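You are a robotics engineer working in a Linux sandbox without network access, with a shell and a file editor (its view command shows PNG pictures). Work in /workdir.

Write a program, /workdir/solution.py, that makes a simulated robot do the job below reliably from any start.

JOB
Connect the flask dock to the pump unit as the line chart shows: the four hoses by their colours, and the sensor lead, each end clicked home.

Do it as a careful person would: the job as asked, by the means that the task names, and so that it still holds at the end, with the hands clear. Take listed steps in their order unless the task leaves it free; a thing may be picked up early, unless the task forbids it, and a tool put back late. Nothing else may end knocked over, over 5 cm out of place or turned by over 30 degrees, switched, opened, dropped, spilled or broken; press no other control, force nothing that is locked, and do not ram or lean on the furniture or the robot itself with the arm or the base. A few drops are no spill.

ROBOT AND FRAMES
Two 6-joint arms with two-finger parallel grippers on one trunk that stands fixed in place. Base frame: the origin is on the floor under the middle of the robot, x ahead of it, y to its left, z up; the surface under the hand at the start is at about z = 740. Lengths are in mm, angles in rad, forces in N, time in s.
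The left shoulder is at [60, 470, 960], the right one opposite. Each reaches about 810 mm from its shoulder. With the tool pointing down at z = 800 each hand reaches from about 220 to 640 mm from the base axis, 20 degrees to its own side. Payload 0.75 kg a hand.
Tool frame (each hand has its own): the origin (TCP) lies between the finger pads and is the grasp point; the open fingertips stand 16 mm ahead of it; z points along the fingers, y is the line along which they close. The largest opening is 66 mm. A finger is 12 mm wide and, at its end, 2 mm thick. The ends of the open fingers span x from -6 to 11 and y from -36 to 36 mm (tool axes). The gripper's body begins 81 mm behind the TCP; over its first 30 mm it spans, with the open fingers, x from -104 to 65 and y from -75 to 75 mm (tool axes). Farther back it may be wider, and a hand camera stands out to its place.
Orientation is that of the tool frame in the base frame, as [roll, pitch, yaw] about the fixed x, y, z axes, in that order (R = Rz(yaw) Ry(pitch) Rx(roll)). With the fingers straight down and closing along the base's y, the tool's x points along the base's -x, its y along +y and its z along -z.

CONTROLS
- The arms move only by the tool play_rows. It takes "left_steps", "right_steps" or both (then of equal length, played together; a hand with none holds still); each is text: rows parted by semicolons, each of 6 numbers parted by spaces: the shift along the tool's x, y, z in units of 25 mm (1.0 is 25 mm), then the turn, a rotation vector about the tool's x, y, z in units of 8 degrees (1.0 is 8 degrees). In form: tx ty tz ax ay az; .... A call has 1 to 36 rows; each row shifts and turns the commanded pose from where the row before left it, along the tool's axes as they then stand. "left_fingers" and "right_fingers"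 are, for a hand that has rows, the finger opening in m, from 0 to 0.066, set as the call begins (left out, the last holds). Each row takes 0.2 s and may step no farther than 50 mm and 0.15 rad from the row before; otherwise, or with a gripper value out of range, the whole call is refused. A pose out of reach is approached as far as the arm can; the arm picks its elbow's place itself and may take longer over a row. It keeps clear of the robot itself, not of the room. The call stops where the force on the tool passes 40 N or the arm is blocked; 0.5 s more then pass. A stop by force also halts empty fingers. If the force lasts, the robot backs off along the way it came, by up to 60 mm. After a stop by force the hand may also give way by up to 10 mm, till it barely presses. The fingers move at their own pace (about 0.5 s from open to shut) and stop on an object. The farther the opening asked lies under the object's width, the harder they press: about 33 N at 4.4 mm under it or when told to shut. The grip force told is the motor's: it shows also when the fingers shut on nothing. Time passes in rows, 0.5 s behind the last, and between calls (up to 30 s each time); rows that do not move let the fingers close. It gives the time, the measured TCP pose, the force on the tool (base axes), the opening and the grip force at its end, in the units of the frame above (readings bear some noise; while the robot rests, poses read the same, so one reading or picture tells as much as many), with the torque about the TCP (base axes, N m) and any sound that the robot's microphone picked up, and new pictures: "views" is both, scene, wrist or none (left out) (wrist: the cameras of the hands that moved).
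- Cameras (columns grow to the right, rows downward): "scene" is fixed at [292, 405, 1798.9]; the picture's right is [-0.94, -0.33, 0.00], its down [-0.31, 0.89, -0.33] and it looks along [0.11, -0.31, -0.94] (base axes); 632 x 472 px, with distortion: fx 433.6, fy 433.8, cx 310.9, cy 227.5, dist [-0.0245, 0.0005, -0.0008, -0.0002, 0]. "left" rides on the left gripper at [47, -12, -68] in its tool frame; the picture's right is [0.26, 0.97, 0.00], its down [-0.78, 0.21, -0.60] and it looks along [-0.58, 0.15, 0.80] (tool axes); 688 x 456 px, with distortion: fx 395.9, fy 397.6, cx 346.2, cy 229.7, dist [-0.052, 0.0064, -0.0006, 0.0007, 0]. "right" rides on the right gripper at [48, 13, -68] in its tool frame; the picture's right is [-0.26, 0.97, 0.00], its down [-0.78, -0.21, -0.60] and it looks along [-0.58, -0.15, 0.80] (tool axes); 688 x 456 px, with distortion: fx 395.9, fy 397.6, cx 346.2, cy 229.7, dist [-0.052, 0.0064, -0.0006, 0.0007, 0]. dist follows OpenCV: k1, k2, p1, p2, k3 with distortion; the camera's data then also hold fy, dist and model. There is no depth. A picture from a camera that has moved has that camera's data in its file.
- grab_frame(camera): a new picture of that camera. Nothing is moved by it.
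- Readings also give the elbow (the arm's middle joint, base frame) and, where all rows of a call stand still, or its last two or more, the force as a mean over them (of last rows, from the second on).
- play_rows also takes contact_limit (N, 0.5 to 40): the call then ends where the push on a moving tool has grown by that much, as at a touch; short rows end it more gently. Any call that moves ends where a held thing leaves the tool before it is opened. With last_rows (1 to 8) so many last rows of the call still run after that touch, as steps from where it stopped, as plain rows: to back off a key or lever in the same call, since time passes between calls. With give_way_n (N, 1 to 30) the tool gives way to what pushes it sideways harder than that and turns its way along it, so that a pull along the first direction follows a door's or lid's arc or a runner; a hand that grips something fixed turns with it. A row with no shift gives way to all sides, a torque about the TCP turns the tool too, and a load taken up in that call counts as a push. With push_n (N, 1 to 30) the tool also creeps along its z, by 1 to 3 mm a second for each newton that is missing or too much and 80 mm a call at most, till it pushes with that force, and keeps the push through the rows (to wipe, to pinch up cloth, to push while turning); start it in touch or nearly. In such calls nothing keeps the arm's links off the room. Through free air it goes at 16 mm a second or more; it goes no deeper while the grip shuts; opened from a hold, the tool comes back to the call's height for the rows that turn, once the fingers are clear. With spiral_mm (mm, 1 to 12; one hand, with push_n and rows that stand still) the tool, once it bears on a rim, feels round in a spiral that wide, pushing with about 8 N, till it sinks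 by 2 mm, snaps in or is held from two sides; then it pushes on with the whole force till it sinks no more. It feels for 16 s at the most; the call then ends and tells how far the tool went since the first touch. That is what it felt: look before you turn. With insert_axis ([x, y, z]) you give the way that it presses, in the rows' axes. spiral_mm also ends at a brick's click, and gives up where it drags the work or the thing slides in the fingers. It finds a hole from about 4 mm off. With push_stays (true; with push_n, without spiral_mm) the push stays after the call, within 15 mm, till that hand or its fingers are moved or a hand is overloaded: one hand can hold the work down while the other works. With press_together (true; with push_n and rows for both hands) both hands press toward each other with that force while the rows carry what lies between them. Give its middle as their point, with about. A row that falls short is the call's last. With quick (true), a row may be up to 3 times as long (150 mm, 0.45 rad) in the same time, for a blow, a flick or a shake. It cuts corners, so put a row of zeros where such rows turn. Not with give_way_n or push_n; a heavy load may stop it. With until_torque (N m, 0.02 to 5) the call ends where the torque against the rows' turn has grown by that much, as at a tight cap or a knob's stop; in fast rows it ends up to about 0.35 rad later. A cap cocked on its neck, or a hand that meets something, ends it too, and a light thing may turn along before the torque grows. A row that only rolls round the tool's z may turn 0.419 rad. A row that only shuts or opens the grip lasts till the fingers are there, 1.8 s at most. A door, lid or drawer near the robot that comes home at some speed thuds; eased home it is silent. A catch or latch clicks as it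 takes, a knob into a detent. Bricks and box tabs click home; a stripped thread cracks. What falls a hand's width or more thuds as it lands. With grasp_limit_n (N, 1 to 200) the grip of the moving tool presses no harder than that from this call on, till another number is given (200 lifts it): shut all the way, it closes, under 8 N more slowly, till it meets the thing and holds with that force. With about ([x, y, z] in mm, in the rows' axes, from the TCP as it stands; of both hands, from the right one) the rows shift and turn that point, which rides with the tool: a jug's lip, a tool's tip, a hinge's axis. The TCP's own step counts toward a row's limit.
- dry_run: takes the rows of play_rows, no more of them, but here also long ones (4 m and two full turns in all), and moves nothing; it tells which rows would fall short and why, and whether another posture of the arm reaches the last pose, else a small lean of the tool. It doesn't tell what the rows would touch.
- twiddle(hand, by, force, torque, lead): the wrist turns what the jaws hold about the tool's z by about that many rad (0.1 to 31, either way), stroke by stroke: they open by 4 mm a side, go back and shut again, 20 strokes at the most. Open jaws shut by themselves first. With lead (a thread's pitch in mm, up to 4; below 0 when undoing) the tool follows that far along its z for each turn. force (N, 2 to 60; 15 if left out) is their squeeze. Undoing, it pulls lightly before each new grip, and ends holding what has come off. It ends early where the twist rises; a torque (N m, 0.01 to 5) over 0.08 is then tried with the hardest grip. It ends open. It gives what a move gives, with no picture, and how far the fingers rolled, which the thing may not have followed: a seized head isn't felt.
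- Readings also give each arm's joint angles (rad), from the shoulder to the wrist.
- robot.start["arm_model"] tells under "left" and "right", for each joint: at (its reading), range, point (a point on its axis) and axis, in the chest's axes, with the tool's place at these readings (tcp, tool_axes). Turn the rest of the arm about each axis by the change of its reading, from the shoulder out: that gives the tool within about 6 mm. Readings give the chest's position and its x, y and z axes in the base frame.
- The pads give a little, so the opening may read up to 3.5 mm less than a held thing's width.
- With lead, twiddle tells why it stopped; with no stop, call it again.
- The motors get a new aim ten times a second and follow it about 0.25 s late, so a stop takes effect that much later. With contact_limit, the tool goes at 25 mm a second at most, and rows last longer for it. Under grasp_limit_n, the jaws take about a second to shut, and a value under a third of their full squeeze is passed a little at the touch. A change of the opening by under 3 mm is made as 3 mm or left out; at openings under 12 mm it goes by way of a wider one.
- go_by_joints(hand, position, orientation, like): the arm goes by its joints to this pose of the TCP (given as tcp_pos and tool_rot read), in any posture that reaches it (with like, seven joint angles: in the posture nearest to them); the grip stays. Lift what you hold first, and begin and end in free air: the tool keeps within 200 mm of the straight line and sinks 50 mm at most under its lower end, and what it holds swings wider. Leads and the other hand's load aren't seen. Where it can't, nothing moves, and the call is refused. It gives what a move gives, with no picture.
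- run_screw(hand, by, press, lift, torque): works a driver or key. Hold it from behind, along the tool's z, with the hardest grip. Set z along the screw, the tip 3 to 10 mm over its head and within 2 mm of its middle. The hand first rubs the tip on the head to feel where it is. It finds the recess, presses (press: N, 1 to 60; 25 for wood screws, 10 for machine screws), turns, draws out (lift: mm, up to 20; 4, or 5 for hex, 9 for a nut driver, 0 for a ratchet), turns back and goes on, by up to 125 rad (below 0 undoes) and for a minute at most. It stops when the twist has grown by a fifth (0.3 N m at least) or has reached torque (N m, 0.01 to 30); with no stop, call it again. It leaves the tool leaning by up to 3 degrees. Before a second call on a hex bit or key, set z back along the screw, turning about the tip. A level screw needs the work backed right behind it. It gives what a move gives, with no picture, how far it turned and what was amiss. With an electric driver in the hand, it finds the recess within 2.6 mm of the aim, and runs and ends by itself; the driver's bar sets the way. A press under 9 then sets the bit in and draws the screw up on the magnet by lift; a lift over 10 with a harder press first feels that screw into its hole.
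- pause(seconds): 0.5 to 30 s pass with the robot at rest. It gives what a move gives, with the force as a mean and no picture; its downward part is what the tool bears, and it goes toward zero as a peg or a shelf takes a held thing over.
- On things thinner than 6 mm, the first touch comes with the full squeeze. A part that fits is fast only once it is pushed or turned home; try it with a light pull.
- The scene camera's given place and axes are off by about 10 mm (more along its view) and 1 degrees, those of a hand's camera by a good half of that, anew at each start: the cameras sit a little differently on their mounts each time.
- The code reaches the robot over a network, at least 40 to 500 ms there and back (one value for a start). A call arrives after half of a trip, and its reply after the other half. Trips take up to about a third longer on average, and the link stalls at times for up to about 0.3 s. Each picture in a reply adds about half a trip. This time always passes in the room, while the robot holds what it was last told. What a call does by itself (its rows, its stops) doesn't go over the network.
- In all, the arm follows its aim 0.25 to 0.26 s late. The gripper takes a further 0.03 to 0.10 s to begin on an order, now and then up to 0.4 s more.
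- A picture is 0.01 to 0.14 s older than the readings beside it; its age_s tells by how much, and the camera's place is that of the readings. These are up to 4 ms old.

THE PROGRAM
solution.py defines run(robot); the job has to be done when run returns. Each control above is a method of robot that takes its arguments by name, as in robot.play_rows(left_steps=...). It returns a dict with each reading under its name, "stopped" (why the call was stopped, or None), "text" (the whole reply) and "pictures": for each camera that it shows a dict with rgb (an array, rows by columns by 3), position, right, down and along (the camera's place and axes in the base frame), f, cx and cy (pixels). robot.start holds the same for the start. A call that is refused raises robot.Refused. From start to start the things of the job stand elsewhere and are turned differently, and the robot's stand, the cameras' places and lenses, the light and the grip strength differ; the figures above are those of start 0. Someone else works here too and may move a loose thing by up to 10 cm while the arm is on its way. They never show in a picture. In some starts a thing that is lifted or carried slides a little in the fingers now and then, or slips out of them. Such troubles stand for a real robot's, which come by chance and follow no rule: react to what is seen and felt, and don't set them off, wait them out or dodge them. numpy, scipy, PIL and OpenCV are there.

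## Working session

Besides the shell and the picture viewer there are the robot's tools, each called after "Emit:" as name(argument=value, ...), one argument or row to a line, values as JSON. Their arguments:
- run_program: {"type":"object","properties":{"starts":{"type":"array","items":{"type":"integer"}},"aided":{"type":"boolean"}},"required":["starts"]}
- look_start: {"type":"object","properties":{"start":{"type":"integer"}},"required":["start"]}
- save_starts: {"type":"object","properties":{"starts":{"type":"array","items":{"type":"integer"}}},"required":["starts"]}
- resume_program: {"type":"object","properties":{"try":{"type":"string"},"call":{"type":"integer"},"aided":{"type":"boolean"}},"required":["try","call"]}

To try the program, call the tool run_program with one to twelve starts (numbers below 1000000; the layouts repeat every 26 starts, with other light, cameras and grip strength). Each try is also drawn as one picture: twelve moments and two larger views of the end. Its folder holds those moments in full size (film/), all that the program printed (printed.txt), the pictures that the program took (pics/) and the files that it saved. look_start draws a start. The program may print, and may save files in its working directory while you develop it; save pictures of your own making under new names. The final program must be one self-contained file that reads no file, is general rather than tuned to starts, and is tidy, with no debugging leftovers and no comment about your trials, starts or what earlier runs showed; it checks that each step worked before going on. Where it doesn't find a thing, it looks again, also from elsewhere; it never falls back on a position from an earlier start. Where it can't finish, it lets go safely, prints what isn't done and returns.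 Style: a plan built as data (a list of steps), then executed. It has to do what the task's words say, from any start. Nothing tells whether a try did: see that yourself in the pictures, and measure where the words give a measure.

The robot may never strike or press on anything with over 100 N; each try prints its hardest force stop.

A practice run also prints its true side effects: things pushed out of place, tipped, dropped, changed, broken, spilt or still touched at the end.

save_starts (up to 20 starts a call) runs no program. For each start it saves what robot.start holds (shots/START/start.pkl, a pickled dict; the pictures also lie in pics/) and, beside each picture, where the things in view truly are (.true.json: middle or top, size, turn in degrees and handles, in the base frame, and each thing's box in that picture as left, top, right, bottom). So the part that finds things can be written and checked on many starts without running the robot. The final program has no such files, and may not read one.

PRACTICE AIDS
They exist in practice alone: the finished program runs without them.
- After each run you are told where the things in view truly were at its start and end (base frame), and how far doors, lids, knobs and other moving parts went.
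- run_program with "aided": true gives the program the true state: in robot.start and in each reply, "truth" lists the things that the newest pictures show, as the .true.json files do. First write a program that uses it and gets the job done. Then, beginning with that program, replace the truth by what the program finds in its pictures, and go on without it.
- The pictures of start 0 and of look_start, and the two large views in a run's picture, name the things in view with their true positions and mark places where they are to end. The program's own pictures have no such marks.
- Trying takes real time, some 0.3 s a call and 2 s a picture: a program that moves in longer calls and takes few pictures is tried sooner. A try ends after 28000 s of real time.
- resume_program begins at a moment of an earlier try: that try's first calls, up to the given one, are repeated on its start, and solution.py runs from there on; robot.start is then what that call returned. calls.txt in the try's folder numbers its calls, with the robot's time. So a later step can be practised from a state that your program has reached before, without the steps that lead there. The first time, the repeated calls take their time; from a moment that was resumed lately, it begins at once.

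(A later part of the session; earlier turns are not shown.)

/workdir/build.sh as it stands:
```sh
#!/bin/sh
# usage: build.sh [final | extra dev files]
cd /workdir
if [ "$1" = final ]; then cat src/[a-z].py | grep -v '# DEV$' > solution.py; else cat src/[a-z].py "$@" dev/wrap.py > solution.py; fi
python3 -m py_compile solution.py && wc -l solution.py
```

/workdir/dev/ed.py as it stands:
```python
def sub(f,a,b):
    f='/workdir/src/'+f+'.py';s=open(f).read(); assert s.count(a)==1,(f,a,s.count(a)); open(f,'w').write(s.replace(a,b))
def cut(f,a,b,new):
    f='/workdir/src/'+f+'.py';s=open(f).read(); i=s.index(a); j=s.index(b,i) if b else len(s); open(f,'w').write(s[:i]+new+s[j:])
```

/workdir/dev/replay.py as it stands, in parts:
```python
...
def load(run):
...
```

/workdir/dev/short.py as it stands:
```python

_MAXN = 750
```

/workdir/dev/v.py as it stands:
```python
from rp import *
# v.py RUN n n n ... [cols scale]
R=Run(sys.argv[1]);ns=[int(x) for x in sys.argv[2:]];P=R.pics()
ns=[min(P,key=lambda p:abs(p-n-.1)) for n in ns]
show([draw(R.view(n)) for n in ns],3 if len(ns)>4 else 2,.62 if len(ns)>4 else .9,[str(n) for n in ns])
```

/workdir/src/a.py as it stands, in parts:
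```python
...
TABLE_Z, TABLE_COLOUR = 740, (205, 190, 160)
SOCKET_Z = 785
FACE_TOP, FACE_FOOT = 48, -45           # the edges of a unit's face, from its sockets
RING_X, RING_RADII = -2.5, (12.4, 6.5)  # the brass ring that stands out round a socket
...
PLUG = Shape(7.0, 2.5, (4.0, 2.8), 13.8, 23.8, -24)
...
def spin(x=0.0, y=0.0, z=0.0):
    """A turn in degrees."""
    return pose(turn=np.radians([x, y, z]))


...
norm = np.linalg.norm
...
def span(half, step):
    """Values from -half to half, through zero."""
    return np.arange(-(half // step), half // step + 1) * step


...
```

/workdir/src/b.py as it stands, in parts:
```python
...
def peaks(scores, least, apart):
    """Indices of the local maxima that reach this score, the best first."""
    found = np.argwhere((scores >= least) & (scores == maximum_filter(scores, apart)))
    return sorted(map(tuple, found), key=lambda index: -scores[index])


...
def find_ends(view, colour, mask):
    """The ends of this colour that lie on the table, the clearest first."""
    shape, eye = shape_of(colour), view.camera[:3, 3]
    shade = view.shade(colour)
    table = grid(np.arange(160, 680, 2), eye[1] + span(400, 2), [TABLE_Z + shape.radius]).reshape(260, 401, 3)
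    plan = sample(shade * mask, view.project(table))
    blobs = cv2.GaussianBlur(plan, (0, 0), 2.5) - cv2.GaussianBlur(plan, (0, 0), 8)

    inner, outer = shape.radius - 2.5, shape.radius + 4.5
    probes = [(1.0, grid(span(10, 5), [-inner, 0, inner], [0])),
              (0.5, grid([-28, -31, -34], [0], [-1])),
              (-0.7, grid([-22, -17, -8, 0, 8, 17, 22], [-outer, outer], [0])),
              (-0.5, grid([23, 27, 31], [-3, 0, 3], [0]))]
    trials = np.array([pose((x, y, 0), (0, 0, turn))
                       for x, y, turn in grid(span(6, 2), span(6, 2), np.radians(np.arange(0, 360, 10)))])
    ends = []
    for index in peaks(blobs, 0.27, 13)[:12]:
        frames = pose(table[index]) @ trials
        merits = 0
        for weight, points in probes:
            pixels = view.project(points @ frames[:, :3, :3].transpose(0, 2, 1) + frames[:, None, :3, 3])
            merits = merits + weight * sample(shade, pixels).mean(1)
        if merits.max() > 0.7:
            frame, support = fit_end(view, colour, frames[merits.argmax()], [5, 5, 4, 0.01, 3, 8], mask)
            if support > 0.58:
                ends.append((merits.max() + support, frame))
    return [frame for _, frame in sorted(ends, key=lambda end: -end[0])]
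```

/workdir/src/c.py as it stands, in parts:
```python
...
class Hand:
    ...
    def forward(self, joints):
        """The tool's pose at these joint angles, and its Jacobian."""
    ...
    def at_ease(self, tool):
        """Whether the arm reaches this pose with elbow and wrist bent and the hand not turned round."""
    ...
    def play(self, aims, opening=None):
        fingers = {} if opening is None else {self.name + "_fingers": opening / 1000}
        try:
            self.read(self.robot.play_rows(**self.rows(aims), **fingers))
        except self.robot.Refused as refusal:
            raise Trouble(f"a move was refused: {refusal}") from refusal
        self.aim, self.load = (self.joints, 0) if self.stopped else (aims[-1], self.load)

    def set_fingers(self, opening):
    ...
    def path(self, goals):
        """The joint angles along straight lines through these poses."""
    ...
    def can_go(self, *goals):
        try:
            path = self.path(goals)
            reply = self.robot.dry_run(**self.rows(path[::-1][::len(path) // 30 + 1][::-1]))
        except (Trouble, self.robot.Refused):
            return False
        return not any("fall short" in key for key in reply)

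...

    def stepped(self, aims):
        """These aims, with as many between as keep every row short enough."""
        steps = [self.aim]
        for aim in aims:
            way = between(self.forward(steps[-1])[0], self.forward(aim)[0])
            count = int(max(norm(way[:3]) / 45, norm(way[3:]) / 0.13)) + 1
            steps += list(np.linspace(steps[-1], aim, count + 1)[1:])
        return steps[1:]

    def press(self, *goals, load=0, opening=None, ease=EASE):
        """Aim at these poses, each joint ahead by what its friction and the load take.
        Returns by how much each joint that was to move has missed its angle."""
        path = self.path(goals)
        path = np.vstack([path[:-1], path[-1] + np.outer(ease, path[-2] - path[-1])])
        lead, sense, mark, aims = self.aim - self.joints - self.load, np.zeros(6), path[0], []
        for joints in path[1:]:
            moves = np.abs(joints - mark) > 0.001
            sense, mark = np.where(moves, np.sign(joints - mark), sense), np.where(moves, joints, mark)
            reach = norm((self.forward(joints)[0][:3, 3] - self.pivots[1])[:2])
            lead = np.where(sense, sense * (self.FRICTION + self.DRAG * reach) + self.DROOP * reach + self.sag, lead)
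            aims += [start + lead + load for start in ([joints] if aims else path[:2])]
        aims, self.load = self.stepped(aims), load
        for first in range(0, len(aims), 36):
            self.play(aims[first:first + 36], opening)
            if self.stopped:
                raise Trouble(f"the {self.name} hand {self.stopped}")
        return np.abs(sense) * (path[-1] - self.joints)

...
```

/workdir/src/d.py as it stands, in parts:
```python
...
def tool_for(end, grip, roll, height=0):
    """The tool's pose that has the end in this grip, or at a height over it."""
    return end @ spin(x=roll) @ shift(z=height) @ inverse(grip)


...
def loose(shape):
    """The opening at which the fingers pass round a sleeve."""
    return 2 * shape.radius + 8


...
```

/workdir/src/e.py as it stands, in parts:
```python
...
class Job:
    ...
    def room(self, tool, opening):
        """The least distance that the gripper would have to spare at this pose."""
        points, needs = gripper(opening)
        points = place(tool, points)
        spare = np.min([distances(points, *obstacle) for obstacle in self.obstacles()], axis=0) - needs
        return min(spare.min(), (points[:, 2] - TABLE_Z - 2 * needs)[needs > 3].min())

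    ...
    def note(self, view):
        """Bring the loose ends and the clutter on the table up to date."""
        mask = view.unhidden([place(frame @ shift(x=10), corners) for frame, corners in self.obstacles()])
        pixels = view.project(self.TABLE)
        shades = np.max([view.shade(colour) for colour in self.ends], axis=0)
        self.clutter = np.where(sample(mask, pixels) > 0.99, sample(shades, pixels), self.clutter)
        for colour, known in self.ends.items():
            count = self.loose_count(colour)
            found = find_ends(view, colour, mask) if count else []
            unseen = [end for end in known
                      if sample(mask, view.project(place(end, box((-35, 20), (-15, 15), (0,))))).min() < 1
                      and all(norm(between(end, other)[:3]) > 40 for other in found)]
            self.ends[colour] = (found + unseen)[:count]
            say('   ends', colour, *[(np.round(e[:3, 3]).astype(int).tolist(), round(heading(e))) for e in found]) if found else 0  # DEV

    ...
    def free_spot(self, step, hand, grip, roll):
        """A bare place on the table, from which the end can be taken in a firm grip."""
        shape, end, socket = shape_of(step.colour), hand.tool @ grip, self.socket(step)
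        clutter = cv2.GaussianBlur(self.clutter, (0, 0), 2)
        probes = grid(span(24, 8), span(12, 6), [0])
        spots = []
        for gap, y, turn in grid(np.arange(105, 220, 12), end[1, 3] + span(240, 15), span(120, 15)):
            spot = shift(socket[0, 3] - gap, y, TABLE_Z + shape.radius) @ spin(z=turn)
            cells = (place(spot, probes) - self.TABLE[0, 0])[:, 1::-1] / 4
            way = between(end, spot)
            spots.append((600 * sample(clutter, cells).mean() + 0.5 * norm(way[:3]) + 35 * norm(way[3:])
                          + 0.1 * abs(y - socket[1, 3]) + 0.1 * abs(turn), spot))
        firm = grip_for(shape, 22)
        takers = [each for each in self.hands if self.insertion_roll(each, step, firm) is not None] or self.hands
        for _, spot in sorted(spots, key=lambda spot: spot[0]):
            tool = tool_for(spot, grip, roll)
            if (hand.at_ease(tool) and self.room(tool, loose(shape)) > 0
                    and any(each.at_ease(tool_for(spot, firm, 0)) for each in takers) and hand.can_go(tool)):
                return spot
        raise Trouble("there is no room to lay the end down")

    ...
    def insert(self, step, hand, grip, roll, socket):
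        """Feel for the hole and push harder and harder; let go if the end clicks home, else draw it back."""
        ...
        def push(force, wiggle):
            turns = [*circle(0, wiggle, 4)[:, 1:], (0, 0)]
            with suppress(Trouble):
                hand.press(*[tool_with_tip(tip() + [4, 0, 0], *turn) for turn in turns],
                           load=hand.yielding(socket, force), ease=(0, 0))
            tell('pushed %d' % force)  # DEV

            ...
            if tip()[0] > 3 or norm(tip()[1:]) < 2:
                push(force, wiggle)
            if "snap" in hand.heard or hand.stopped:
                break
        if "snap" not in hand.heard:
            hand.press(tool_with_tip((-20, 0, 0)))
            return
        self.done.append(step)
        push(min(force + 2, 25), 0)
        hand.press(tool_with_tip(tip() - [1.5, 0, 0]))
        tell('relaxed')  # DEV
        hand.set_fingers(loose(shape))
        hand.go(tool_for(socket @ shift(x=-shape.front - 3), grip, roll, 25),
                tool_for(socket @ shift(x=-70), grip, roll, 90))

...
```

```bash
cd /workdir && grep -h -A1 -E "snap" runs/02[235]*/out.txt | grep -E "pushed" | awk '{print $2, $(NF-4)}' | sort | uniq -c; echo; grep -h -A3 -E "snap" runs/025*/out.txt | grep -E "pushed|snap" | sed -E 's/ +/ /g' | cut -c1-100| head -50; grep -h "stopped" runs/025_start0/out.txt | head -1;  python3 - <<'E'
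import pickle
L={l['n']:l for l in pickle.load(open('runs/025_start0/log.pkl','rb'))}
for n in (210,271): print(L[n]['r']['stopped'])
for n in (211,212,213): print(L[n]['r']['left_tcp_pos'],L[n]['r']['left_ft_force'])
print(L[272]['kw'])
E
```

```text
      3 18 [495,
      2 18 [496,
      1 18 [497,
     10 18 [498,
     12 18 [499,
      2 18 [546,
      2 18 [547,
      1 18 [549,
      1 23 [495,
      3 23 [498,
     28 23 [499,
     13 23 [549,
      6 28 [499,

98 push/press l t181 [546. 255.3 794.8] F [-28 2 -2] op 15.5 snap 
 pushed 23 [17.5 -0.2 -1.4] [-0.2 0.3 -0.7] TRUE [549, 255, 785] tilt 90
 pushed 25 [18.2 -0.1 -2.1] [ 0.2 0.9 -0.3] TRUE [549, 255, 785] tilt 90
128 push/press r t241 [540.9 -6.2 795.9] F [ -8 8 -11] op 15.3 snap 
 pushed 18 [16.4 -1.3 -0.6] [24.1 -0.2 0.2] TRUE [549, -5, 785] tilt 89
 pushed 20 [17.3 -0.9 -1.3] [23.5 0.4 0.1] TRUE [549, -5, 786] tilt 89
179 push/press r t346 [ 542.4 -165.4 796.9] F [-12 4 -4] op 15.5 snap 
 pushed 18 [15.7 -1. 0.1] [ 0. -0.2 0.1] TRUE [547, -170, 785] tilt 89
 pushed 20 [17.2 -0.8 -0.4] [-0.1 0.3 -0.2] TRUE [549, -170, 785] tilt 89
209 push/press l t406 [545.5 200.6 795.7] F [-33 4 0] op 15.3 snap 
 pushed 23 [17.1 -0.1 -1.5] [ 0.1 0.5 -0.1] TRUE [549, 200, 785] tilt 90
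 pushed 25 [16.9 0.2 -1.6] [0.3 0.6 0.1] TRUE [549, 200, 785] tilt 90
237 push/press l t460 [546. 309.9 794.6] F [-28 2 -1] op 15.5 snap 
 pushed 23 [17.4 -0.4 -0.9] [-0.1 0.1 -0.4] TRUE [549, 310, 785] tilt 90
 pushed 25 [17.7 -0.3 -1.5] [ 0.1 0.8 -0.1] TRUE [549, 310, 785] tilt 90
270 push/press r t525 [ 544.6 -110.7 796.2] F [-15 7 -5] op 15.5 snap 
 pushed 23 [18.2 -1. -1.1] [-0.1 0. -0.3] TRUE [549, -115, 785] tilt 90
 pushed 25 [18.4 -0.4 -1.5] [-0.5 0.4 -0.2] TRUE [549, -115, 785] tilt 90
348 push/press r t683 [540. -57. 795.8] F [-7 11 -7] op 15.3 snap 
 pushed 18 [15.6 -1. -0.6] [ 6. -0.1 -0.1] TRUE [547, -60, 786] tilt 89
 pushed 20 [16.8 -1.2 -1. ] [ 5.8 0.5 -0.3] TRUE [549, -60, 786] tilt 88
384 push/press l t755 [546.7 145.6 794.4] F [-25 1 -5] op 15.5 snap 
 pushed 23 [17. -0. -0.9] [-0.1 0. -0.1] TRUE [549, 145, 785] tilt 90
 pushed 25 [17.6 0.2 -1.2] [0. 0.6 0.3] TRUE [549, 145, 785] tilt 90
416 push/press r t818 [ 542.4 -223.6 800.9] F [-15 2 -7] op 12.4 snap 
 pushed 18 [10.7 -0.5 -0.5] [-0.1 0.4 -0.3] TRUE [546, -228, 785] tilt 90
 pushed 20 [11.2 -0.6 -1.5] [-0.2 1. -0.1] TRUE [546, -228, 785] tilt 90
103 push/press l t201 [497.7 356.5 795. ] F [-22 0 -3] op 15.7 snap 
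 pushed 23 [17.9 0.4 -0.9] [ 0. -0.3 0.2] TRUE [499, 360, 785] tilt 90
 pushed 25 [18.1 0.1 -1.4] [0.1 0.3 0.3] TRUE [499, 360, 785] tilt 90
139 push/press l t272 [495.2 192. 797.3] F [-20 -2 -8] op 15.4 snap 
 pushed 23 [16.6 0.3 -0.7] [-0.1 -0.3 -0.5] TRUE [499, 195, 785] tilt 89
 pushed 25 [17.1 0.1 -1.2] [0. 0.3 0.1] TRUE [499, 195, 785] tilt 89
171 push/press r t336 [498.6 -17.5 795.2] F [-19 2 -3] op 15.4 snap 
 pushed 23 [17.4 -0.4 -1.9] [ 6.2 0. -0.1] TRUE [499, -10, 785] tilt 90
 pushed 25 [17.8 0.3 -2.2] [5.6 0.5 0.1] TRUE [499, -10, 785] tilt 89
230 push/press l t462 [494.2 42.3 796. ] F [-18 1 -3] op 15.4 snap 
 pushed 18 [15. 0.2 -1.3] [ 0.1 -0.5 -0.2] TRUE [498, 45, 785] tilt 90
 pushed 20 [16.3 0.1 -2.1] [ 0.5 -0. -0.1] TRUE [499, 45, 785] tilt 90
260 push/press l t524 [496.9 302.1 794.8] F [-27 0 0] op 15.4 snap 
 pushed 23 [16.6 0.5 -1.4] [-0.3 0.2 0.1] TRUE [499, 305, 785] tilt 90
 pushed 25 [16.7 0.6 -1.6] [-0.1 0.5 0.4] TRUE [499, 305, 785] tilt 90
436 push/press r t881 [498.8 -71.6 794.7] F [-18 9 -4] op 15.4 snap 
 pushed 28 [19.7 -0.6 -1.3] [-0.1 -0.5 0. ] TRUE [499, -65, 785] tilt 90
 pushed 25 [19.6 -0.4 -1.4] [-0.3 0.1 0. ] TRUE [499, -65, 785] tilt 90
643 push/press r t1289 [ 495.4 -185.8 797.4] F [-10 5 -5] op 12.5 snap 
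 pushed 18 [11.5 0.1 -2. ] [ 0.3 -0.1 -0.5] TRUE [496, -178, 785] tilt 90
 pushed 20 [11.6 0.5 -2.2] [ 0. 0.3 -0.1] TRUE [496, -178, 785] tilt 90
210 push/press l t408 [545.4 200.7 795.8] F [-4  2  5] op 15.3  stopped in row 5 (left hand): the force on the tool passed its limit at 40 N (the readings are from after the stop); the commanded pose is now the mea
stopped in row 5 (left hand): the force on the tool passed its limit at 40 N (the readings are from after the stop); the commanded pose is now the measured one
stopped in row 4 (right hand): the force on the tool passed its limit at 40 N (the readings are from after the stop); the commanded pose is now the measured one
[545.1, 200.7, 795.8] [4.8, -3.6, -7.2]
[548.7, 198.4, 807.2] [4.9, -2.8, -2.8]
[490.6, 199.6, 898.5] [5.6, -2.8, -0.9]
{'right_steps': '-0.8285 0.1175 -1.3209 -0.2301 -0.3653 0.1033; 0.0271 -0.0013 -0.0064 -0.0274 -0.0219 0.0007; 0.0177 -0.0010 -0.0038 -0.0171 -0.0134 0.0004; 0.0108 -0.0006 -0.0024 -0.0103 -0.0080 0.0002; 0.0072 -0.0004 -0.0016 -0.0069 -0.0053 0.0001; 0.0044 -0.0003 -0.0010 -0.0042 -0.0032 0.0001; 0.0029 -0.0002 -0.0007 -0.0028 -0.0021 0.0000'}
```

```bash
cd /workdir && python3 - <<'E'
import sys; sys.path.insert(0,'dev')
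from ed import *
sub('b',"peaks(blobs, 0.27, 13)[:12]","peaks(blobs, 0.5 if shape is PLUG else 0.35, 13)[:12]")
sub('b',"if support > 0.58:","if support > 0.55:")
sub('a',"SOCKET_Z = 785\n","TABLE_SIDES = 340, -505                 # its left side from the dock, its right one from the pump\nSOCKET_Z = 785\n")
sub('e','''            found = find_ends(view, colour, mask) if count else []
''','''            found = [end for end in find_ends(view, colour, mask) if right < end[1, 3] < left] if count else []
''')
sub('e','''        for colour, known in self.ends.items():
''','''        left, right = [frame[1, 3] + side for frame, side in zip(self.units.values(), TABLE_SIDES)]
        for colour, known in self.ends.items():
''')
sub('e',"push(min(force + 2, 25), 0)","push(20, 0)")
sub('e','''            if (hand.at_ease(tool) and self.room(tool, loose(shape)) > 0
                    and any(each.at_ease(tool_for(spot, firm, 0)) for each in takers) and hand.can_go(tool)):
''','''            regrasps = [tool_for(spot @ spin(z=spring), firm, 0) for spring in span(25, 25)]
            if (hand.at_ease(tool) and any(all(map(each.at_ease, regrasps)) for each in takers)
                    and self.room(tool, loose(shape)) > 0 and hand.can_go(tool)):
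''')
sub('c','''        self.aim, self.load = (self.joints, 0) if self.stopped else (aims[-1], self.load)
''','''        self.aim, self.load = (self.joints + self.lead(self.joints), 0) if self.stopped else (aims[-1], self.load)
''')
sub('c','''            reach = norm((self.forward(joints)[0][:3, 3] - self.pivots[1])[:2])
            lead = np.where(sense, sense * (self.FRICTION + self.DRAG * reach) + self.DROOP * reach + self.sag, lead)
''','''            lead = np.where(sense, self.lead(joints, sense), lead)
''')
sub('c','''    def stepped(self''','''    def lead(self, joints, sense=0):
        """How far the aim has to be ahead of these joint angles to hold them, or to move them in this sense."""
        reach = norm((self.forward(joints)[0][:3, 3] - self.pivots[1])[:2])
        return sense * (self.FRICTION + self.DRAG * reach) + self.DROOP * reach + self.sag

    def stepped(self''')
E
./build.sh dev/short.py
```

```text
1266 solution.py
```

Emit:
run_program(
  starts=[112,6,10,147,15,159],
  aided=true,
)

```text
start 112: the program ran to its end; ended at 1157 s after 612 calls; force stops 0; side effects: none; picture: runs/029_start112/film.png
truly, at the start (base frame, mm): red hose middle [408.0, -77.0, 745.0]; hose coupling middle [472.0, 202.0, 749.0], turned -112.0 degrees; hose coupling middle [418.0, -371.0, 748.0], turned 0.0 degrees; green hose middle [225.0, 9.0, 743.0]; hose coupling middle [218.0, 306.0, 748.0], turned -176.0 degrees; hose coupling middle [231.0, -288.0, 748.0], turned -11.0 degrees; blue hose middle [452.0, -72.0, 743.0]; hose coupling middle [385.0, 218.0, 748.0], turned -165.0 degrees; hose coupling middle [486.0, -365.0, 748.0], turned -4.0 degrees; yellow hose middle [343.0, 21.0, 743.0]; hose coupling middle [285.0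, 313.0, 748.0], turned -163.0 degrees; hose coupling middle [400.0, -270.0, 748.0], turned -169.0 degrees; sensor lead middle [477.0, -66.0, 745.0]; sensor plug middle [480.0, -295.0, 747.0], turned -174.0 degrees
truly, at the end (base frame, mm): red hose middle [385.0, 103.0, 771.0]; hose coupling middle [499.0, 255.0, 785.0], turned 86.0 degrees; green hose middle [351.0, 48.0, 761.0]; hose coupling middle [499.0, 145.0, 785.0], turned -58.0 degrees; blue hose middle [390.0, 97.0, 760.0]; hose coupling middle [499.0, 310.0, 785.0], turned -71.0 degrees; yellow hose middle [374.0, 14.0, 759.0]; hose coupling middle [499.0, 200.0, 785.0], turned -87.0 degrees; hose coupling middle [499.0, -170.0, 785.0], turned -175.0 degrees
red to TAP 1: the fingers shut to 6.6 mm, which is not the sleeve
blue to FILTER: the end has slid in the fingers
blue to FILTER: the end is not to be made out in the fingers
blue to FILTER: the end has slid in the fingers
red to TAP 1: the right hand stopped in row 3 (right hand): the held thing left the tool; the commanded pose is now the measured one
green to TAP 2: the end has slid in the fingers
red to TAP 1: the end is not to be made out in the fingers

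start 6: the program ran to its end; ended at 838 s after 474 calls; force stops 0; side effects: none; picture: runs/029_start6/film.png
truly, at the start (base frame, mm): red hose middle [372.0, 128.0, 743.0]; hose coupling middle [369.0, 424.0, 748.0], turned -5.0 degrees; hose coupling middle [391.0, -168.0, 748.0], turned 1.0 degrees; green hose middle [247.0, 191.0, 743.0]; hose coupling middle [229.0, 487.0, 748.0], turned -174.0 degrees; hose coupling middle [265.0, -106.0, 748.0], turned -9.0 degrees; blue hose middle [455.0, 222.0, 743.0]; hose coupling middle [421.0, 518.0, 748.0], turned -172.0 degrees; hose coupling middle [489.0, -73.0, 748.0], turned -161.0 degrees; yellow hose middle [338.0, 282.0, 743.0]; hose coupling middle [349.0, 578.0, 748.0], turned -179.0 degrees; hose coupling middle [328.0, -15.0, 748.0], turned -4.0 degrees; sensor lead middle [448.0, 78.0, 744.0]; sensor plug middle [487.0, -147.0, 747.0], turned 180.0 degrees
truly, at the end (base frame, mm): red hose middle [354.0, 282.0, 760.0]; hose coupling middle [498.0, 405.0, 785.0], turned -84.0 degrees; hose coupling middle [499.0, 145.0, 785.0], turned -93.0 degrees; green hose middle [351.0, 194.0, 761.0]; hose coupling middle [499.0, 295.0, 785.0], turned -89.0 degrees; hose coupling middle [499.0, 90.0, 785.0], turned -90.0 degrees; blue hose middle [391.0, 248.0, 758.0]; hose coupling middle [499.0, 460.0, 785.0], turned 89.0 degrees; hose coupling middle [499.0, 35.0, 785.0], turned 93.0 degrees; yellow hose middle [374.0, 166.0, 759.0]; hose coupling middle [499.0, 350.0, 785.0], turned 86.0 degrees; hose coupling middle [499.0, -20.0, 785.0], turned 91.0 degrees; sensor lead middle [422.0, 87.0, 760.0]; sensor plug middle [495.0, -78.0, 784.0], turned -132.0 degrees; hot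 tag middle [490.0, -600.0, 765.0], turned -96.0 degrees
green to HIGHLAND: the left hand stopped in row 6 (left hand): the held thing left the tool; the commanded pose is now the measured one

start 10: the program ran to its end; ended at 889 s after 467 calls; force stops 1, the hardest at 40 N; side effects: none; picture: runs/029_start10/film.png
truly, at the start (base frame, mm): red hose middle [431.0, 51.0, 743.0]; hose coupling middle [469.0, 346.0, 748.0], turned -8.0 degrees; hose coupling middle [392.0, -243.0, 748.0], turned -10.0 degrees; green hose middle [233.0, 161.0, 743.0]; hose coupling middle [225.0, 458.0, 748.0], turned -176.0 degrees; hose coupling middle [240.0, -136.0, 748.0], turned -11.0 degrees; blue hose middle [487.0, 119.0, 743.0]; hose coupling middle [482.0, 416.0, 748.0], turned -178.0 degrees; hose coupling middle [492.0, -178.0, 748.0], turned -161.0 degrees; yellow hose middle [317.0, 97.0, 743.0]; hose coupling middle [286.0, 393.0, 748.0], turned -171.0 degrees; hose coupling middle [348.0, -198.0, 748.0], turned 5.0 degrees; sensor lead middle [483.0, -59.0, 746.0]; sensor plug middle [467.0, -297.0, 747.0], turned 174.0 degrees; line chart middle [761.0, 91.0, 918.0], turned -91.0 degrees
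truly, at the end (base frame, mm): red hose middle [371.0, 166.0, 761.0]; hose coupling middle [499.0, 305.0, 785.0], turned -82.0 degrees; green hose middle [351.0, 87.0, 762.0]; hose coupling middle [499.0, -10.0, 785.0], turned -91.0 degrees; blue hose middle [388.0, 149.0, 760.0]; hose coupling middle [499.0, 360.0, 785.0], turned -34.0 degrees; hose coupling middle [499.0, -65.0, 785.0], turned 90.0 degrees; yellow hose middle [372.0, 65.0, 761.0]; hose coupling middle [499.0, 250.0, 785.0], turned -88.0 degrees; hose coupling middle [499.0, -120.0, 785.0], turned -112.0 degrees; sensor lead middle [425.0, -24.0, 763.0]; sensor plug middle [496.0, -178.0, 785.0], turned -93.0 degrees

start 147: the program ran to its end; ended at 765 s after 415 calls; force stops 1, the hardest at 46 N; side effects: none; picture: runs/029_start147/film.png
truly, at the start (base frame, mm): red hose middle [429.0, 194.0, 744.0]; hose coupling middle [444.0, 487.0, 748.0], turned 179.0 degrees; hose coupling middle [493.0, -91.0, 749.0], turned -9.0 degrees; green hose middle [310.0, 201.0, 743.0]; hose coupling middle [298.0, 497.0, 748.0], turned -175.0 degrees; hose coupling middle [323.0, -96.0, 748.0], turned -14.0 degrees; blue hose middle [371.0, 24.0, 743.0]; hose coupling middle [393.0, 320.0, 748.0], turned 177.0 degrees; hose coupling middle [349.0, -272.0, 748.0], turned -20.0 degrees; yellow hose middle [256.0, 49.0, 743.0]; hose coupling middle [286.0, -247.0, 748.0], turned 4.0 degrees; sensor lead middle [453.0, -7.0, 743.0]; sensor plug middle [419.0, -228.0, 747.0], turned 177.0 degrees; line chart middle [759.0, 108.0, 918.0], turned -89.0 degrees
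truly, at the end (base frame, mm): red hose middle [357.0, 176.0, 762.0]; hose coupling middle [499.0, 305.0, 785.0], turned 90.0 degrees; hose coupling middle [499.0, 45.0, 785.0], turned 90.0 degrees; green hose middle [351.0, 91.0, 761.0]; hose coupling middle [499.0, 195.0, 785.0], turned -88.0 degrees; hose coupling middle [499.0, -10.0, 785.0], turned -93.0 degrees; blue hose middle [387.0, 146.0, 765.0]; hose coupling middle [499.0, 360.0, 785.0], turned -87.0 degrees; hose coupling middle [499.0, -65.0, 785.0], turned -92.0 degrees; yellow hose middle [371.0, 68.0, 768.0]; hose coupling middle [499.0, 250.0, 785.0], turned -89.0 degrees; hose coupling middle [499.0, -120.0, 785.0], turned -90.0 degrees; sensor lead middle [436.0, -5.0, 752.0]; sensor plug middle [496.0, -178.0, 785.0], turned -102.0 degrees

start 15: the program ran to its end; ended at 920 s after 462 calls; force stops 0; side effects: none; picture: runs/029_start15/film.png
truly, at the start (base frame, mm): red hose middle [399.0, 0.0, 745.0]; hose coupling middle [497.0, 278.0, 749.0], turned -32.0 degrees; hose coupling middle [350.0, -291.0, 748.0], turned 180.0 degrees; green hose middle [273.0, 213.0, 743.0]; hose coupling middle [302.0, 508.0, 748.0], turned 177.0 degrees; hose coupling middle [245.0, -83.0, 748.0], turned -18.0 degrees; blue hose middle [454.0, 137.0, 743.0]; hose coupling middle [418.0, 432.0, 748.0], turned -173.0 degrees; hose coupling middle [495.0, -157.0, 748.0], turned 3.0 degrees; yellow hose middle [289.0, 47.0, 743.0]; hose coupling middle [296.0, 344.0, 748.0], turned -178.0 degrees; hose coupling middle [282.0, -250.0, 748.0], turned -3.0 degrees; sensor lead middle [478.0, -29.0, 745.0]; sensor plug middle [472.0, -264.0, 747.0], turned 173.0 degrees
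truly, at the end (base frame, mm): red hose middle [354.0, 176.0, 760.0]; hose coupling middle [499.0, 305.0, 785.0], turned 87.0 degrees; hose coupling middle [499.0, 45.0, 785.0], turned 92.0 degrees; green hose middle [352.0, 81.0, 760.0]; hose coupling middle [499.0, 195.0, 785.0], turned -88.0 degrees; hose coupling middle [499.0, -10.0, 785.0], turned -125.0 degrees; blue hose middle [391.0, 147.0, 758.0]; hose coupling middle [499.0, 360.0, 785.0], turned 89.0 degrees; hose coupling middle [499.0, -65.0, 785.0], turned 91.0 degrees; yellow hose middle [371.0, 68.0, 767.0]; hose coupling middle [499.0, 250.0, 785.0], turned -88.0 degrees; hose coupling middle [499.0, -120.0, 785.0], turned -87.0 degrees; sensor lead middle [426.0, -13.0, 759.0]; sensor plug middle [496.0, -178.0, 785.0], turned -92.0 degrees
red to TAP 1: the end has slid in the fingers

start 159: the program ran to its end; ended at 739 s after 420 calls; force stops 0; side effects: none; picture: runs/029_start159/film.png
truly, at the start (base frame, mm): red hose middle [304.0, 16.0, 743.0]; hose coupling middle [332.0, 311.0, 748.0], turned -6.0 degrees; hose coupling middle [277.0, -280.0, 748.0], turned -8.0 degrees; green hose middle [274.0, 233.0, 743.0]; hose coupling middle [283.0, 529.0, 748.0], turned -179.0 degrees; hose coupling middle [265.0, -64.0, 748.0], turned -14.0 degrees; blue hose middle [439.0, 180.0, 745.0]; hose coupling middle [353.0, 463.0, 748.0], turned -158.0 degrees; hose coupling middle [484.0, -113.0, 748.0], turned 3.0 degrees; yellow hose middle [394.0, 149.0, 745.0]; hose coupling middle [429.0, 444.0, 748.0], turned -16.0 degrees; hose coupling middle [377.0, -147.0, 748.0], turned 179.0 degrees; sensor lead middle [413.0, 14.0, 746.0]; sensor plug middle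 [438.0, -156.0, 747.0], turned -179.0 degrees
truly, at the end (base frame, mm): red hose middle [362.0, 139.0, 761.0]; hose coupling middle [499.0, 305.0, 785.0], turned -79.0 degrees; hose coupling middle [499.0, 45.0, 785.0], turned -92.0 degrees; green hose middle [350.0, 88.0, 761.0]; hose coupling middle [499.0, 195.0, 785.0], turned -89.0 degrees; hose coupling middle [499.0, -10.0, 785.0], turned -90.0 degrees; blue hose middle [391.0, 146.0, 761.0]; hose coupling middle [499.0, 360.0, 785.0], turned -86.0 degrees; hose coupling middle [499.0, -64.0, 785.0], turned -94.0 degrees; yellow hose middle [381.0, 74.0, 762.0]; hose coupling middle [499.0, 250.0, 785.0], turned -88.0 degrees; hose coupling middle [499.0, -120.0, 785.0], turned -93.0 degrees; sensor lead middle [441.0, -18.0, 753.0]; sensor plug middle [496.0, -178.0, 785.0], turned 93.0 degrees
```

```bash
cd /workdir; for s in 112 6 10 147 15 159; do echo "== $s"; ./st 029_start$s | cut -c1-170; grep inspected runs/029_start$s/out.txt | tail -9 | sed -E 's/.*\[ ?(-?[0-9.]+) .*support ([0-9.]+) TRUE \[([0-9]+).*/\1(\3)/' | tr '\n' ' '; echo; done
```

```text
== 112
red HOUSE @50 l roll -14 lean 22 [472 194 749 ] 62 p12 p18 ! p23 p20
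red TAP1 @88 r roll 0 lean 22 [ 413 -267 749] -76 TROUBLE the fingers shut to 6.6 mm, which is not the sleeve
blue FILTER @108 l roll 0 lean 22 [384 211 748] 103 lay at [408 272 748] 15 TROUBLE the end has slid in the fingers
blue FILTER @136 l roll 0 lean 22 [396 300 747] -128 lay at [372 331 748] -120 TROUBLE the end is not to be made out in the fingers
blue FILTER @160 l roll 0 lean 22 [375 339 747] 68 lay at [408 256 748] 0 TROUBLE the end has slid in the fingers
blue FILTER @187 l roll 0 lean 22 [313 359 747] 89 p12 p18 ! p23 p20
blue TAP3 @217 r roll 7 lean 22 [ 444 -184 748] -64 p12 p18 ! p23 p20
yellow TAP4 @249 r roll 0 lean 22 [ 382 -253 748] -76 p12 p18 ! p23 p20
yellow VALLEY @280 l roll 7 lean 22 [278 307 748] 95 p12 p18 ! p23 p20
green HIGHLAND @309 l roll 21 lean 22 [218 304 747] 89 NOROLL lay at [297 287 748] 60
green HIGHLAND @329 l roll 0 lean 22 [298 288 747] 62 p12 p18 ! p23 p20
green TAP2 @361 r roll -28 lean 22 [ 218 -296 749] -88 NOROLL lay at [ 295 -280 748] -60
red TAP1 @383 r roll 0 lean 22 [ 372 -142 749] -62 TROUBLE the right hand stopped in row 3 (right hand): the held thing left t
green TAP2 @403 r roll 0 lean 22 [ 288 -285 747] -69 lay at [403 -19 748] 0 TROUBLE the end has slid in the fingers
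green TAP2 @432 r roll 0 lean 22 [403 -18 749] 3 p12 p18 ! p23 p20
red TAP1 @464 r roll 0 lean 22 [ 339 -150 749 ] 105 S p12 S S S p28 lay at [404 12 748] 0 TROUBLE the end is not to be made out in the fingers
red TAP1 @511 I0.00 l roll 14 lean 22 [385 -9 750] -159 S p12 p18 ! p23 p20
black SENSOR @552 r roll 7 lean 22 [ 428 -278 746] -87 p12 ! p18 p20 I0.96 I1.00 I1.00 I0.91 I1.00 I0.93 I0.97 I0.99 I1.00
-1.4(496) -2.3(499) -2.1(499) -2.(499) -2.2(498) -2.(499) -2.1(499) -2.6(499) -2.(499) 
== 6
blue TAP3 @50 l roll 28 lean 22 [494 -66 747] -83 NOROLL lay at [409 -52 748] -75
blue TAP3 @73 l roll 0 lean 22 [407 -54 746] -89 S p12 p18 ! p23 p20
yellow TAP4 @113 l roll 0 lean 22 [331 -9 747 ] -91 p12 p18 ! p23 p20
yellow VALLEY @148 l roll 0 lean 22 [330 469 747] 83 S p12 p18 ! p23 p20
red HOUSE @181 l roll 0 lean 22 [366 428 747] 87 p12 p18 p23 ! p28 p20
blue FILTER @214 l roll -14 lean 22 [421 537 747] 105 S p12 p18 ! p23 p20
red TAP1 @245 l roll 0 lean 22 [387 -83 746] -76 S p12 p18 ! p23 p20
green HIGHLAND @284 l roll 14 lean 22 [224 489 746] 93 TROUBLE the left hand stopped in row 6 (left hand): the held thing left the
green HIGHLAND @304 l roll 14 lean 22 [226 499 746] 92 p12 p18 ! p23 p20
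green TAP2 @347 l roll -7 lean 32 [ 271 -146 745] -77 S p12 ! p18 p20
black SENSOR @388 r roll 21 lean 22 [473 -91 746] -70 NOROLL lay at [411 -97 747 ] -60
black SENSOR @410 r roll 0 lean 22 [ 412 -102 745] -72 S p12 ! p18 p20 I0.96 I1.00 I0.98 I1.00 I1.00 I0.98 I1.00 I0.99 I0.98
-2.5(495) -2.3(499) -2.2(499) -2.1(499) -2.2(499) -2.2(499) -2.2(499) -2.8(498) -2.2(499) 
== 10
blue TAP3 @50 r roll 28 lean -169 [ 488 -170 749] -87 NOROLL lay at [378 -66 748] -75
blue FILTER @69 l roll 0 lean 11 [482 496 747] 95 NOROLL lay at [398 481 748] 90
red HOUSE @89 l roll -21 lean 11 [461 347 748] 83 NOROLL lay at [398 272 748] 60
red HOUSE @108 l roll 0 lean 22 [398 302 747] 90 p12 p18 ! p23 p20
blue TAP3 @150 r roll 0 lean 22 [ 391 -101 746] -91 p12 p18 ! p23 p20
blue FILTER @182 l roll 0 lean 22 [385 432 747] 76 p12 p18 ! p23 p20
red TAP1 @213 r roll 0 lean 22 [ 416 -193 746] -76 S p12 p18 p23 ! p28 p20
yellow TAP4 @246 r roll 0 lean 22 [ 344 -196 746] -83 S p12 p18 ! p23 p20
yellow VALLEY @279 l roll 0 lean 22 [277 361 747] 89 p12 p18 ! p23 p20
green TAP2 @313 r roll -14 lean 22 [ 235 -136 745 ] -87 S S p18 ! p23 p20
green HIGHLAND @353 l roll 28 lean 22 [206 444 747] 96 NOROLL lay at [290 430 748] 75
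green HIGHLAND @376 l roll 0 lean 22 [292 431 746] 74 p12 p18 ! p23 p20
black SENSOR @406 r roll 7 lean 22 [ 440 -226 746] -56 p12 ! p18 p20 I0.95 I1.00 I0.95 I1.00 I1.00 I1.00 I1.00 I0.99 I1.00
-1.6(496) -2.1(499) -1.9(499) -1.9(499) -2.1(499) -2.(499) -2.(499) -2.1(499) -2.2(499) 
== 147
red TAP1 @50 r roll 28 lean 22 [486 -93 747] -67 NOROLL lay at [400 -52 748] -45
red TAP1 @72 l roll 0 lean 22 [396 -68 750] -68 S S S S p12 p18 ! p23 p20
blue FILTER @135 l roll 0 lean 22 [385 318 749] 85 p12 p18 ! p23 p20
red HOUSE @167 l roll -14 lean 22 [562 496 749] 56 p12 ! p18 p20
blue TAP3 @195 r roll 0 lean 22 [ 339 -135 747] -79 S p12 ! p18 p20
green TAP2 @229 r roll 0 lean 22 [315 -98 747 ] -75 p12 ! p18 p20
green HIGHLAND @265 l roll 0 lean 22 [282 456 747] 83 p12 p18 ! p23 p20
yellow VALLEY @296 l roll 21 lean 22 [220 340 749] 92 p12 p18 ! p23 p20
yellow TAP4 @325 r roll 0 lean 22 [ 267 -223 747] -85 p12 p18 ! p23 p20
black SENSOR @355 r roll 0 lean 22 [ 411 -233 746] -93 S p12 ! p18 p20 I1.00 I1.00 I0.93 I0.99 I0.98 I0.98 I1.00 I0.99 I0.94
-1.4(496) -1.8(499) -2.1(499) -2.(499) -2.1(499) -2.1(499) -2.(499) -2.2(499) -2.(499) 
== 15
red HOUSE @50 l roll -21 lean 22 [501 280 750] 70 NOROLL lay at [409 209 748] 45
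blue TAP3 @71 r roll 28 lean -180 [ 501 -146 749] -84 NOROLL lay at [ 412 -134 748] -75
red HOUSE @92 l roll 0 lean 22 [405 217 749] 55 p12 p18 ! p23 p20
blue TAP3 @122 r roll 0 lean 22 [ 402 -141 750] -92 p12 p18 ! p23 p20
blue FILTER @160 l roll 0 lean 22 [429 434 748] 76 p12 p18 ! p23 p20
red TAP1 @194 r roll 0 lean 22 [ 335 -169 749] -79 lay at [363 22 748] 0 TROUBLE the end has slid in the fingers
red TAP1 @223 l roll 0 lean 22 [366 15 755] -9 S p12 p18 ! p23 p20
green TAP2 @254 l roll -7 lean 22 [250 -81 750] -92 p12 p18 ! p23 p20
green HIGHLAND @284 l roll 0 lean 22 [284 452 747] 82 NOROLL lay at [314 420 748] 75
green HIGHLAND @305 l roll 0 lean 22 [314 423 747] 74 S p12 p18 ! p23 p20
yellow VALLEY @336 l roll 7 lean 22 [266 343 749] 96 p12 ! p18 p20
yellow TAP4 @367 r roll 0 lean 22 [ 280 -184 750] -80 p12 ! p18 p20
black SENSOR @401 r roll 0 lean 22 [ 428 -206 747] -48 S p12 ! p18 p20 I0.93 I0.98 I1.00 I0.95 I1.00 I1.00 I1.00 I1.00 I1.00
-1.7(496) -1.8(499) -2.4(499) -2.5(499) -2.1(499) -2.3(499) -2.(499) -2.2(499) -2.1(499) 
== 159
blue TAP3 @50 r roll 21 lean 0 [ 481 -106 746] -86 NOROLL lay at [ 402 -181 748] -75
blue TAP3 @70 r roll 0 lean 22 [ 400 -185 746] -76 S p12 p18 ! p23 p20
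blue FILTER @105 l roll 0 lean 22 [385 400 746] 92 p12 p18 ! p23 p20
red HOUSE @136 l roll 0 lean 22 [324 313 747] 86 S p12 p18 ! p23 p20
red TAP1 @167 l roll 0 lean 32 [ 277 -170 749] -89 S p12 ! p18 p20
yellow TAP4 @197 r roll 0 lean 22 [ 378 -103 746] -78 p12 p18 ! p23 p20
yellow VALLEY @228 l roll 0 lean 22 [419 380 747] 73 NOROLL lay at [375 384 748] 75
yellow VALLEY @252 l roll 0 lean 22 [372 391 747] 82 S p12 p18 ! p23 p20
green TAP2 @289 r roll -7 lean 22 [261 -59 746] -82 S p12 p18 ! p23 p20
green HIGHLAND @324 l roll 0 lean 22 [261 462 746] 89 p12 p18 ! p23 p20
black SENSOR @356 r roll 14 lean 22 [ 434 -148 747] -83 S p12 ! p18 p20 I1.00 I1.00 I1.00 I0.95 I0.94 I0.99 I1.00 I1.00 I0.99
-1.5(496) -2.(499) -2.4(499) -1.8(499) -2.2(499) -2.2(499) -2.5(499) -2.4(499) -2.9(499) 
```

```bash
cd /workdir && for c in 108 136 160; do ./sc 029_start112 $c | grep -E "grip|miss|hover|TROUBLE|lay|socket|carry|insertion"; done; grep -B4 -A3 "passed its" runs/029_start10/out.txt runs/029_start147/out.txt | cut -d- -f2- | sed -E 's/ +/ /g' | cut -c1-130
```

```text
 socket [514.3 301.4 786.5] [-0.2 -1.9 -0.1] hits 139/140
 hover [384.9 211.9 748.4] 103 pitch 1 support 0.81 TRUE [385, 218, 748] tilt 90
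 hover [385.3 212. 749.1] 103 pitch 2 support 0.81 TRUE [385, 218, 748] tilt 90
 grip at [ 2.6 -0.3 12.8] lean 23.4 yaw 1.4 corner 7.7 -3.7 support 0.60
 insertion roll 0
126 carry/press l t234 [462.2 319.4 794.4] F [-5 2 3] op 15.5 
 grip at [ 1.6 -0. 13.9] lean 16.8 yaw 1.4 corner 6.0 -3.9 support 0.82
 lay at [408.2 272.7 748.5] 15
129 carry/press l t238 [407.1 288.9 769. ] F [-2 1 3] op 15.4 
130 lay/press l t240 [408.8 288.4 760.8] F [-5 4 2] op 15.4 
131 lay/set_fingers l t243 [408.1 288.4 760.4] F [0 2 1] op 25.7 
132 lay/press l t244 [407.5 285.6 826.3] F [ 0 0 -4] op 25.4 
TROUBLE the end has slid in the fingers
 socket [514.3 301.4 786.3] [-0.2 -1.8 -0.2] hits 142/143
 hover [396.4 300.1 747.7] -128 pitch 3 support 0.89 TRUE [398, 312, 748] tilt 90
 hover [396.3 299.3 747.6] -130 pitch 5 support 0.81 TRUE [398, 312, 748] tilt 90
 grip at [4.6 0. 5.9] lean 26.1 yaw -0.5 corner 12.7 -8.6 support 0.29
 lay at [372.2 331.1 748.5] -120
153 carry/press l t281 [371.6 338.3 774.9] F [0 1 3] op 15.4 
154 lay/press l t284 [375.2 338.2 765.9] F [-4 1 7] op 15.4 
155 lay/set_fingers l t286 [374.9 338.2 765.9] F [-1 0 1] op 25.3 
156 lay/press l t287 [374.7 339. 829.7] F [ 0 0 -4] op 25.3 
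TROUBLE the end is not to be made out in the fingers
 socket [514.2 301.4 786.2] [-0.2 -1.9 -0.2] hits 143/144
 hover [375.4 339.8 747.5] 68 pitch 1 support 0.99 TRUE [373, 345, 748] tilt 90
 hover [375.4 339.1 748.6] 68 pitch 1 support 0.99 TRUE [373, 345, 748] tilt 90
 grip at [ 1.4 0. 13. ] lean 22.1 yaw -0.1 corner 6.5 -4.2 support 0.75
 insertion roll 0
177 carry/press l t329 [462.2 317.8 794.3] F [-3 2 2] op 15.4 
 grip at [ 3.4 -0.1 12.4] lean -3.4 yaw -0.2 corner 6.0 -7.3 support 0.82
 lay at [408.2 256.7 748.5] 0
180 carry/press l t333 [410.2 272.5 770.7] F [0 0 4] op 15.4 
181 lay/press l t335 [412.5 272.6 765.4] F [ 3 3 13] op 15.4 
182 lay/set_fingers l t336 [409. 272.9 758.6] F [2 0 2] op 25.4 
183 lay/press l t338 [406.4 271. 823.5] F [ 1 1 -4] op 25.3 
TROUBLE the end has slid in the fingers
387 settle/press l t742 [296.5 419.6 766.4] F [-2 1 2] op 25.6 
388 settle/press l t744 [295. 421. 764.9] F [-2 1 2] op 25.6 
389 pick/press l t746 [295.7 420.2 756. ] F [-2 0 3] op 25.6 
390 pick/press l t748 [296.6 420.5 755.4] F [ 2 -2 10] op 25.4 
runs/029_start10/out.txt:391 pick/set_fingers l t750 [296.1 420.7 755.6] F [1 1 4] op 15.2 stopped in row 1 (left hand): the force
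392 pick/set_fingers l t751 [296.2 420.8 755.6] F [ 1 -2 4] op 15.3 
393 press l t752 [294.5 419.8 784.1] F [ 3 -2 -5] op 15.2 
394 PIC l look
-
 hover [283.3 455.9 748.2] 83 pitch 1 support 0.99 TRUE [287, 457, 749] tilt 90
277 settle/press l t511 [285. 451.1 768.4] F [-3 1 3] op 25.6 
278 pick/press l t513 [286.4 452.5 759.4] F [-1 0 3] op 25.6 
279 pick/press l t515 [287. 452. 757.4] F [-4 -2 15] op 26.2 
2 -3 12] op 15.2 stopped in row 1 (left hand): the force on the tool passed its limit at 46 N (the readings are from after the sto
281 pick/set_fingers l t517 [283.3 452.3 757.3] F [-2 -2 11] op 15.2 
282 press l t518 [285.3 452.6 787.4] F [ 0 0 -5] op 15.2 
283 PIC l look
```

```bash
cd /workdir && grep -E "PIC" runs/029_start112/out.txt | awk '$1>95 && $1<190' | tr '\n' ';'
```

```text
96 PIC r sight/look;99 PIC r pick/look;101 PIC r pick/look;111 PIC l look_from/look;114 PIC l sight/look;117 PIC l pick/look;119 PIC l pick/look;125 PIC l look;127 PIC l align/look;138 PIC l look_from/look;141 PIC l sight/look;144 PIC l pick/look;146 PIC l pick/look;151 PIC l look;162 PIC l look_from/look;165 PIC l sight/look;168 PIC l pick/look;170 PIC l pick/look;176 PIC l look;178 PIC l align/look;189 PIC l look_from/look;
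```

```bash
cd /workdir && python3 dev/v.py 029_start112 101 111 125 127 138 146 151 176 178
```

```text
(no output)
```

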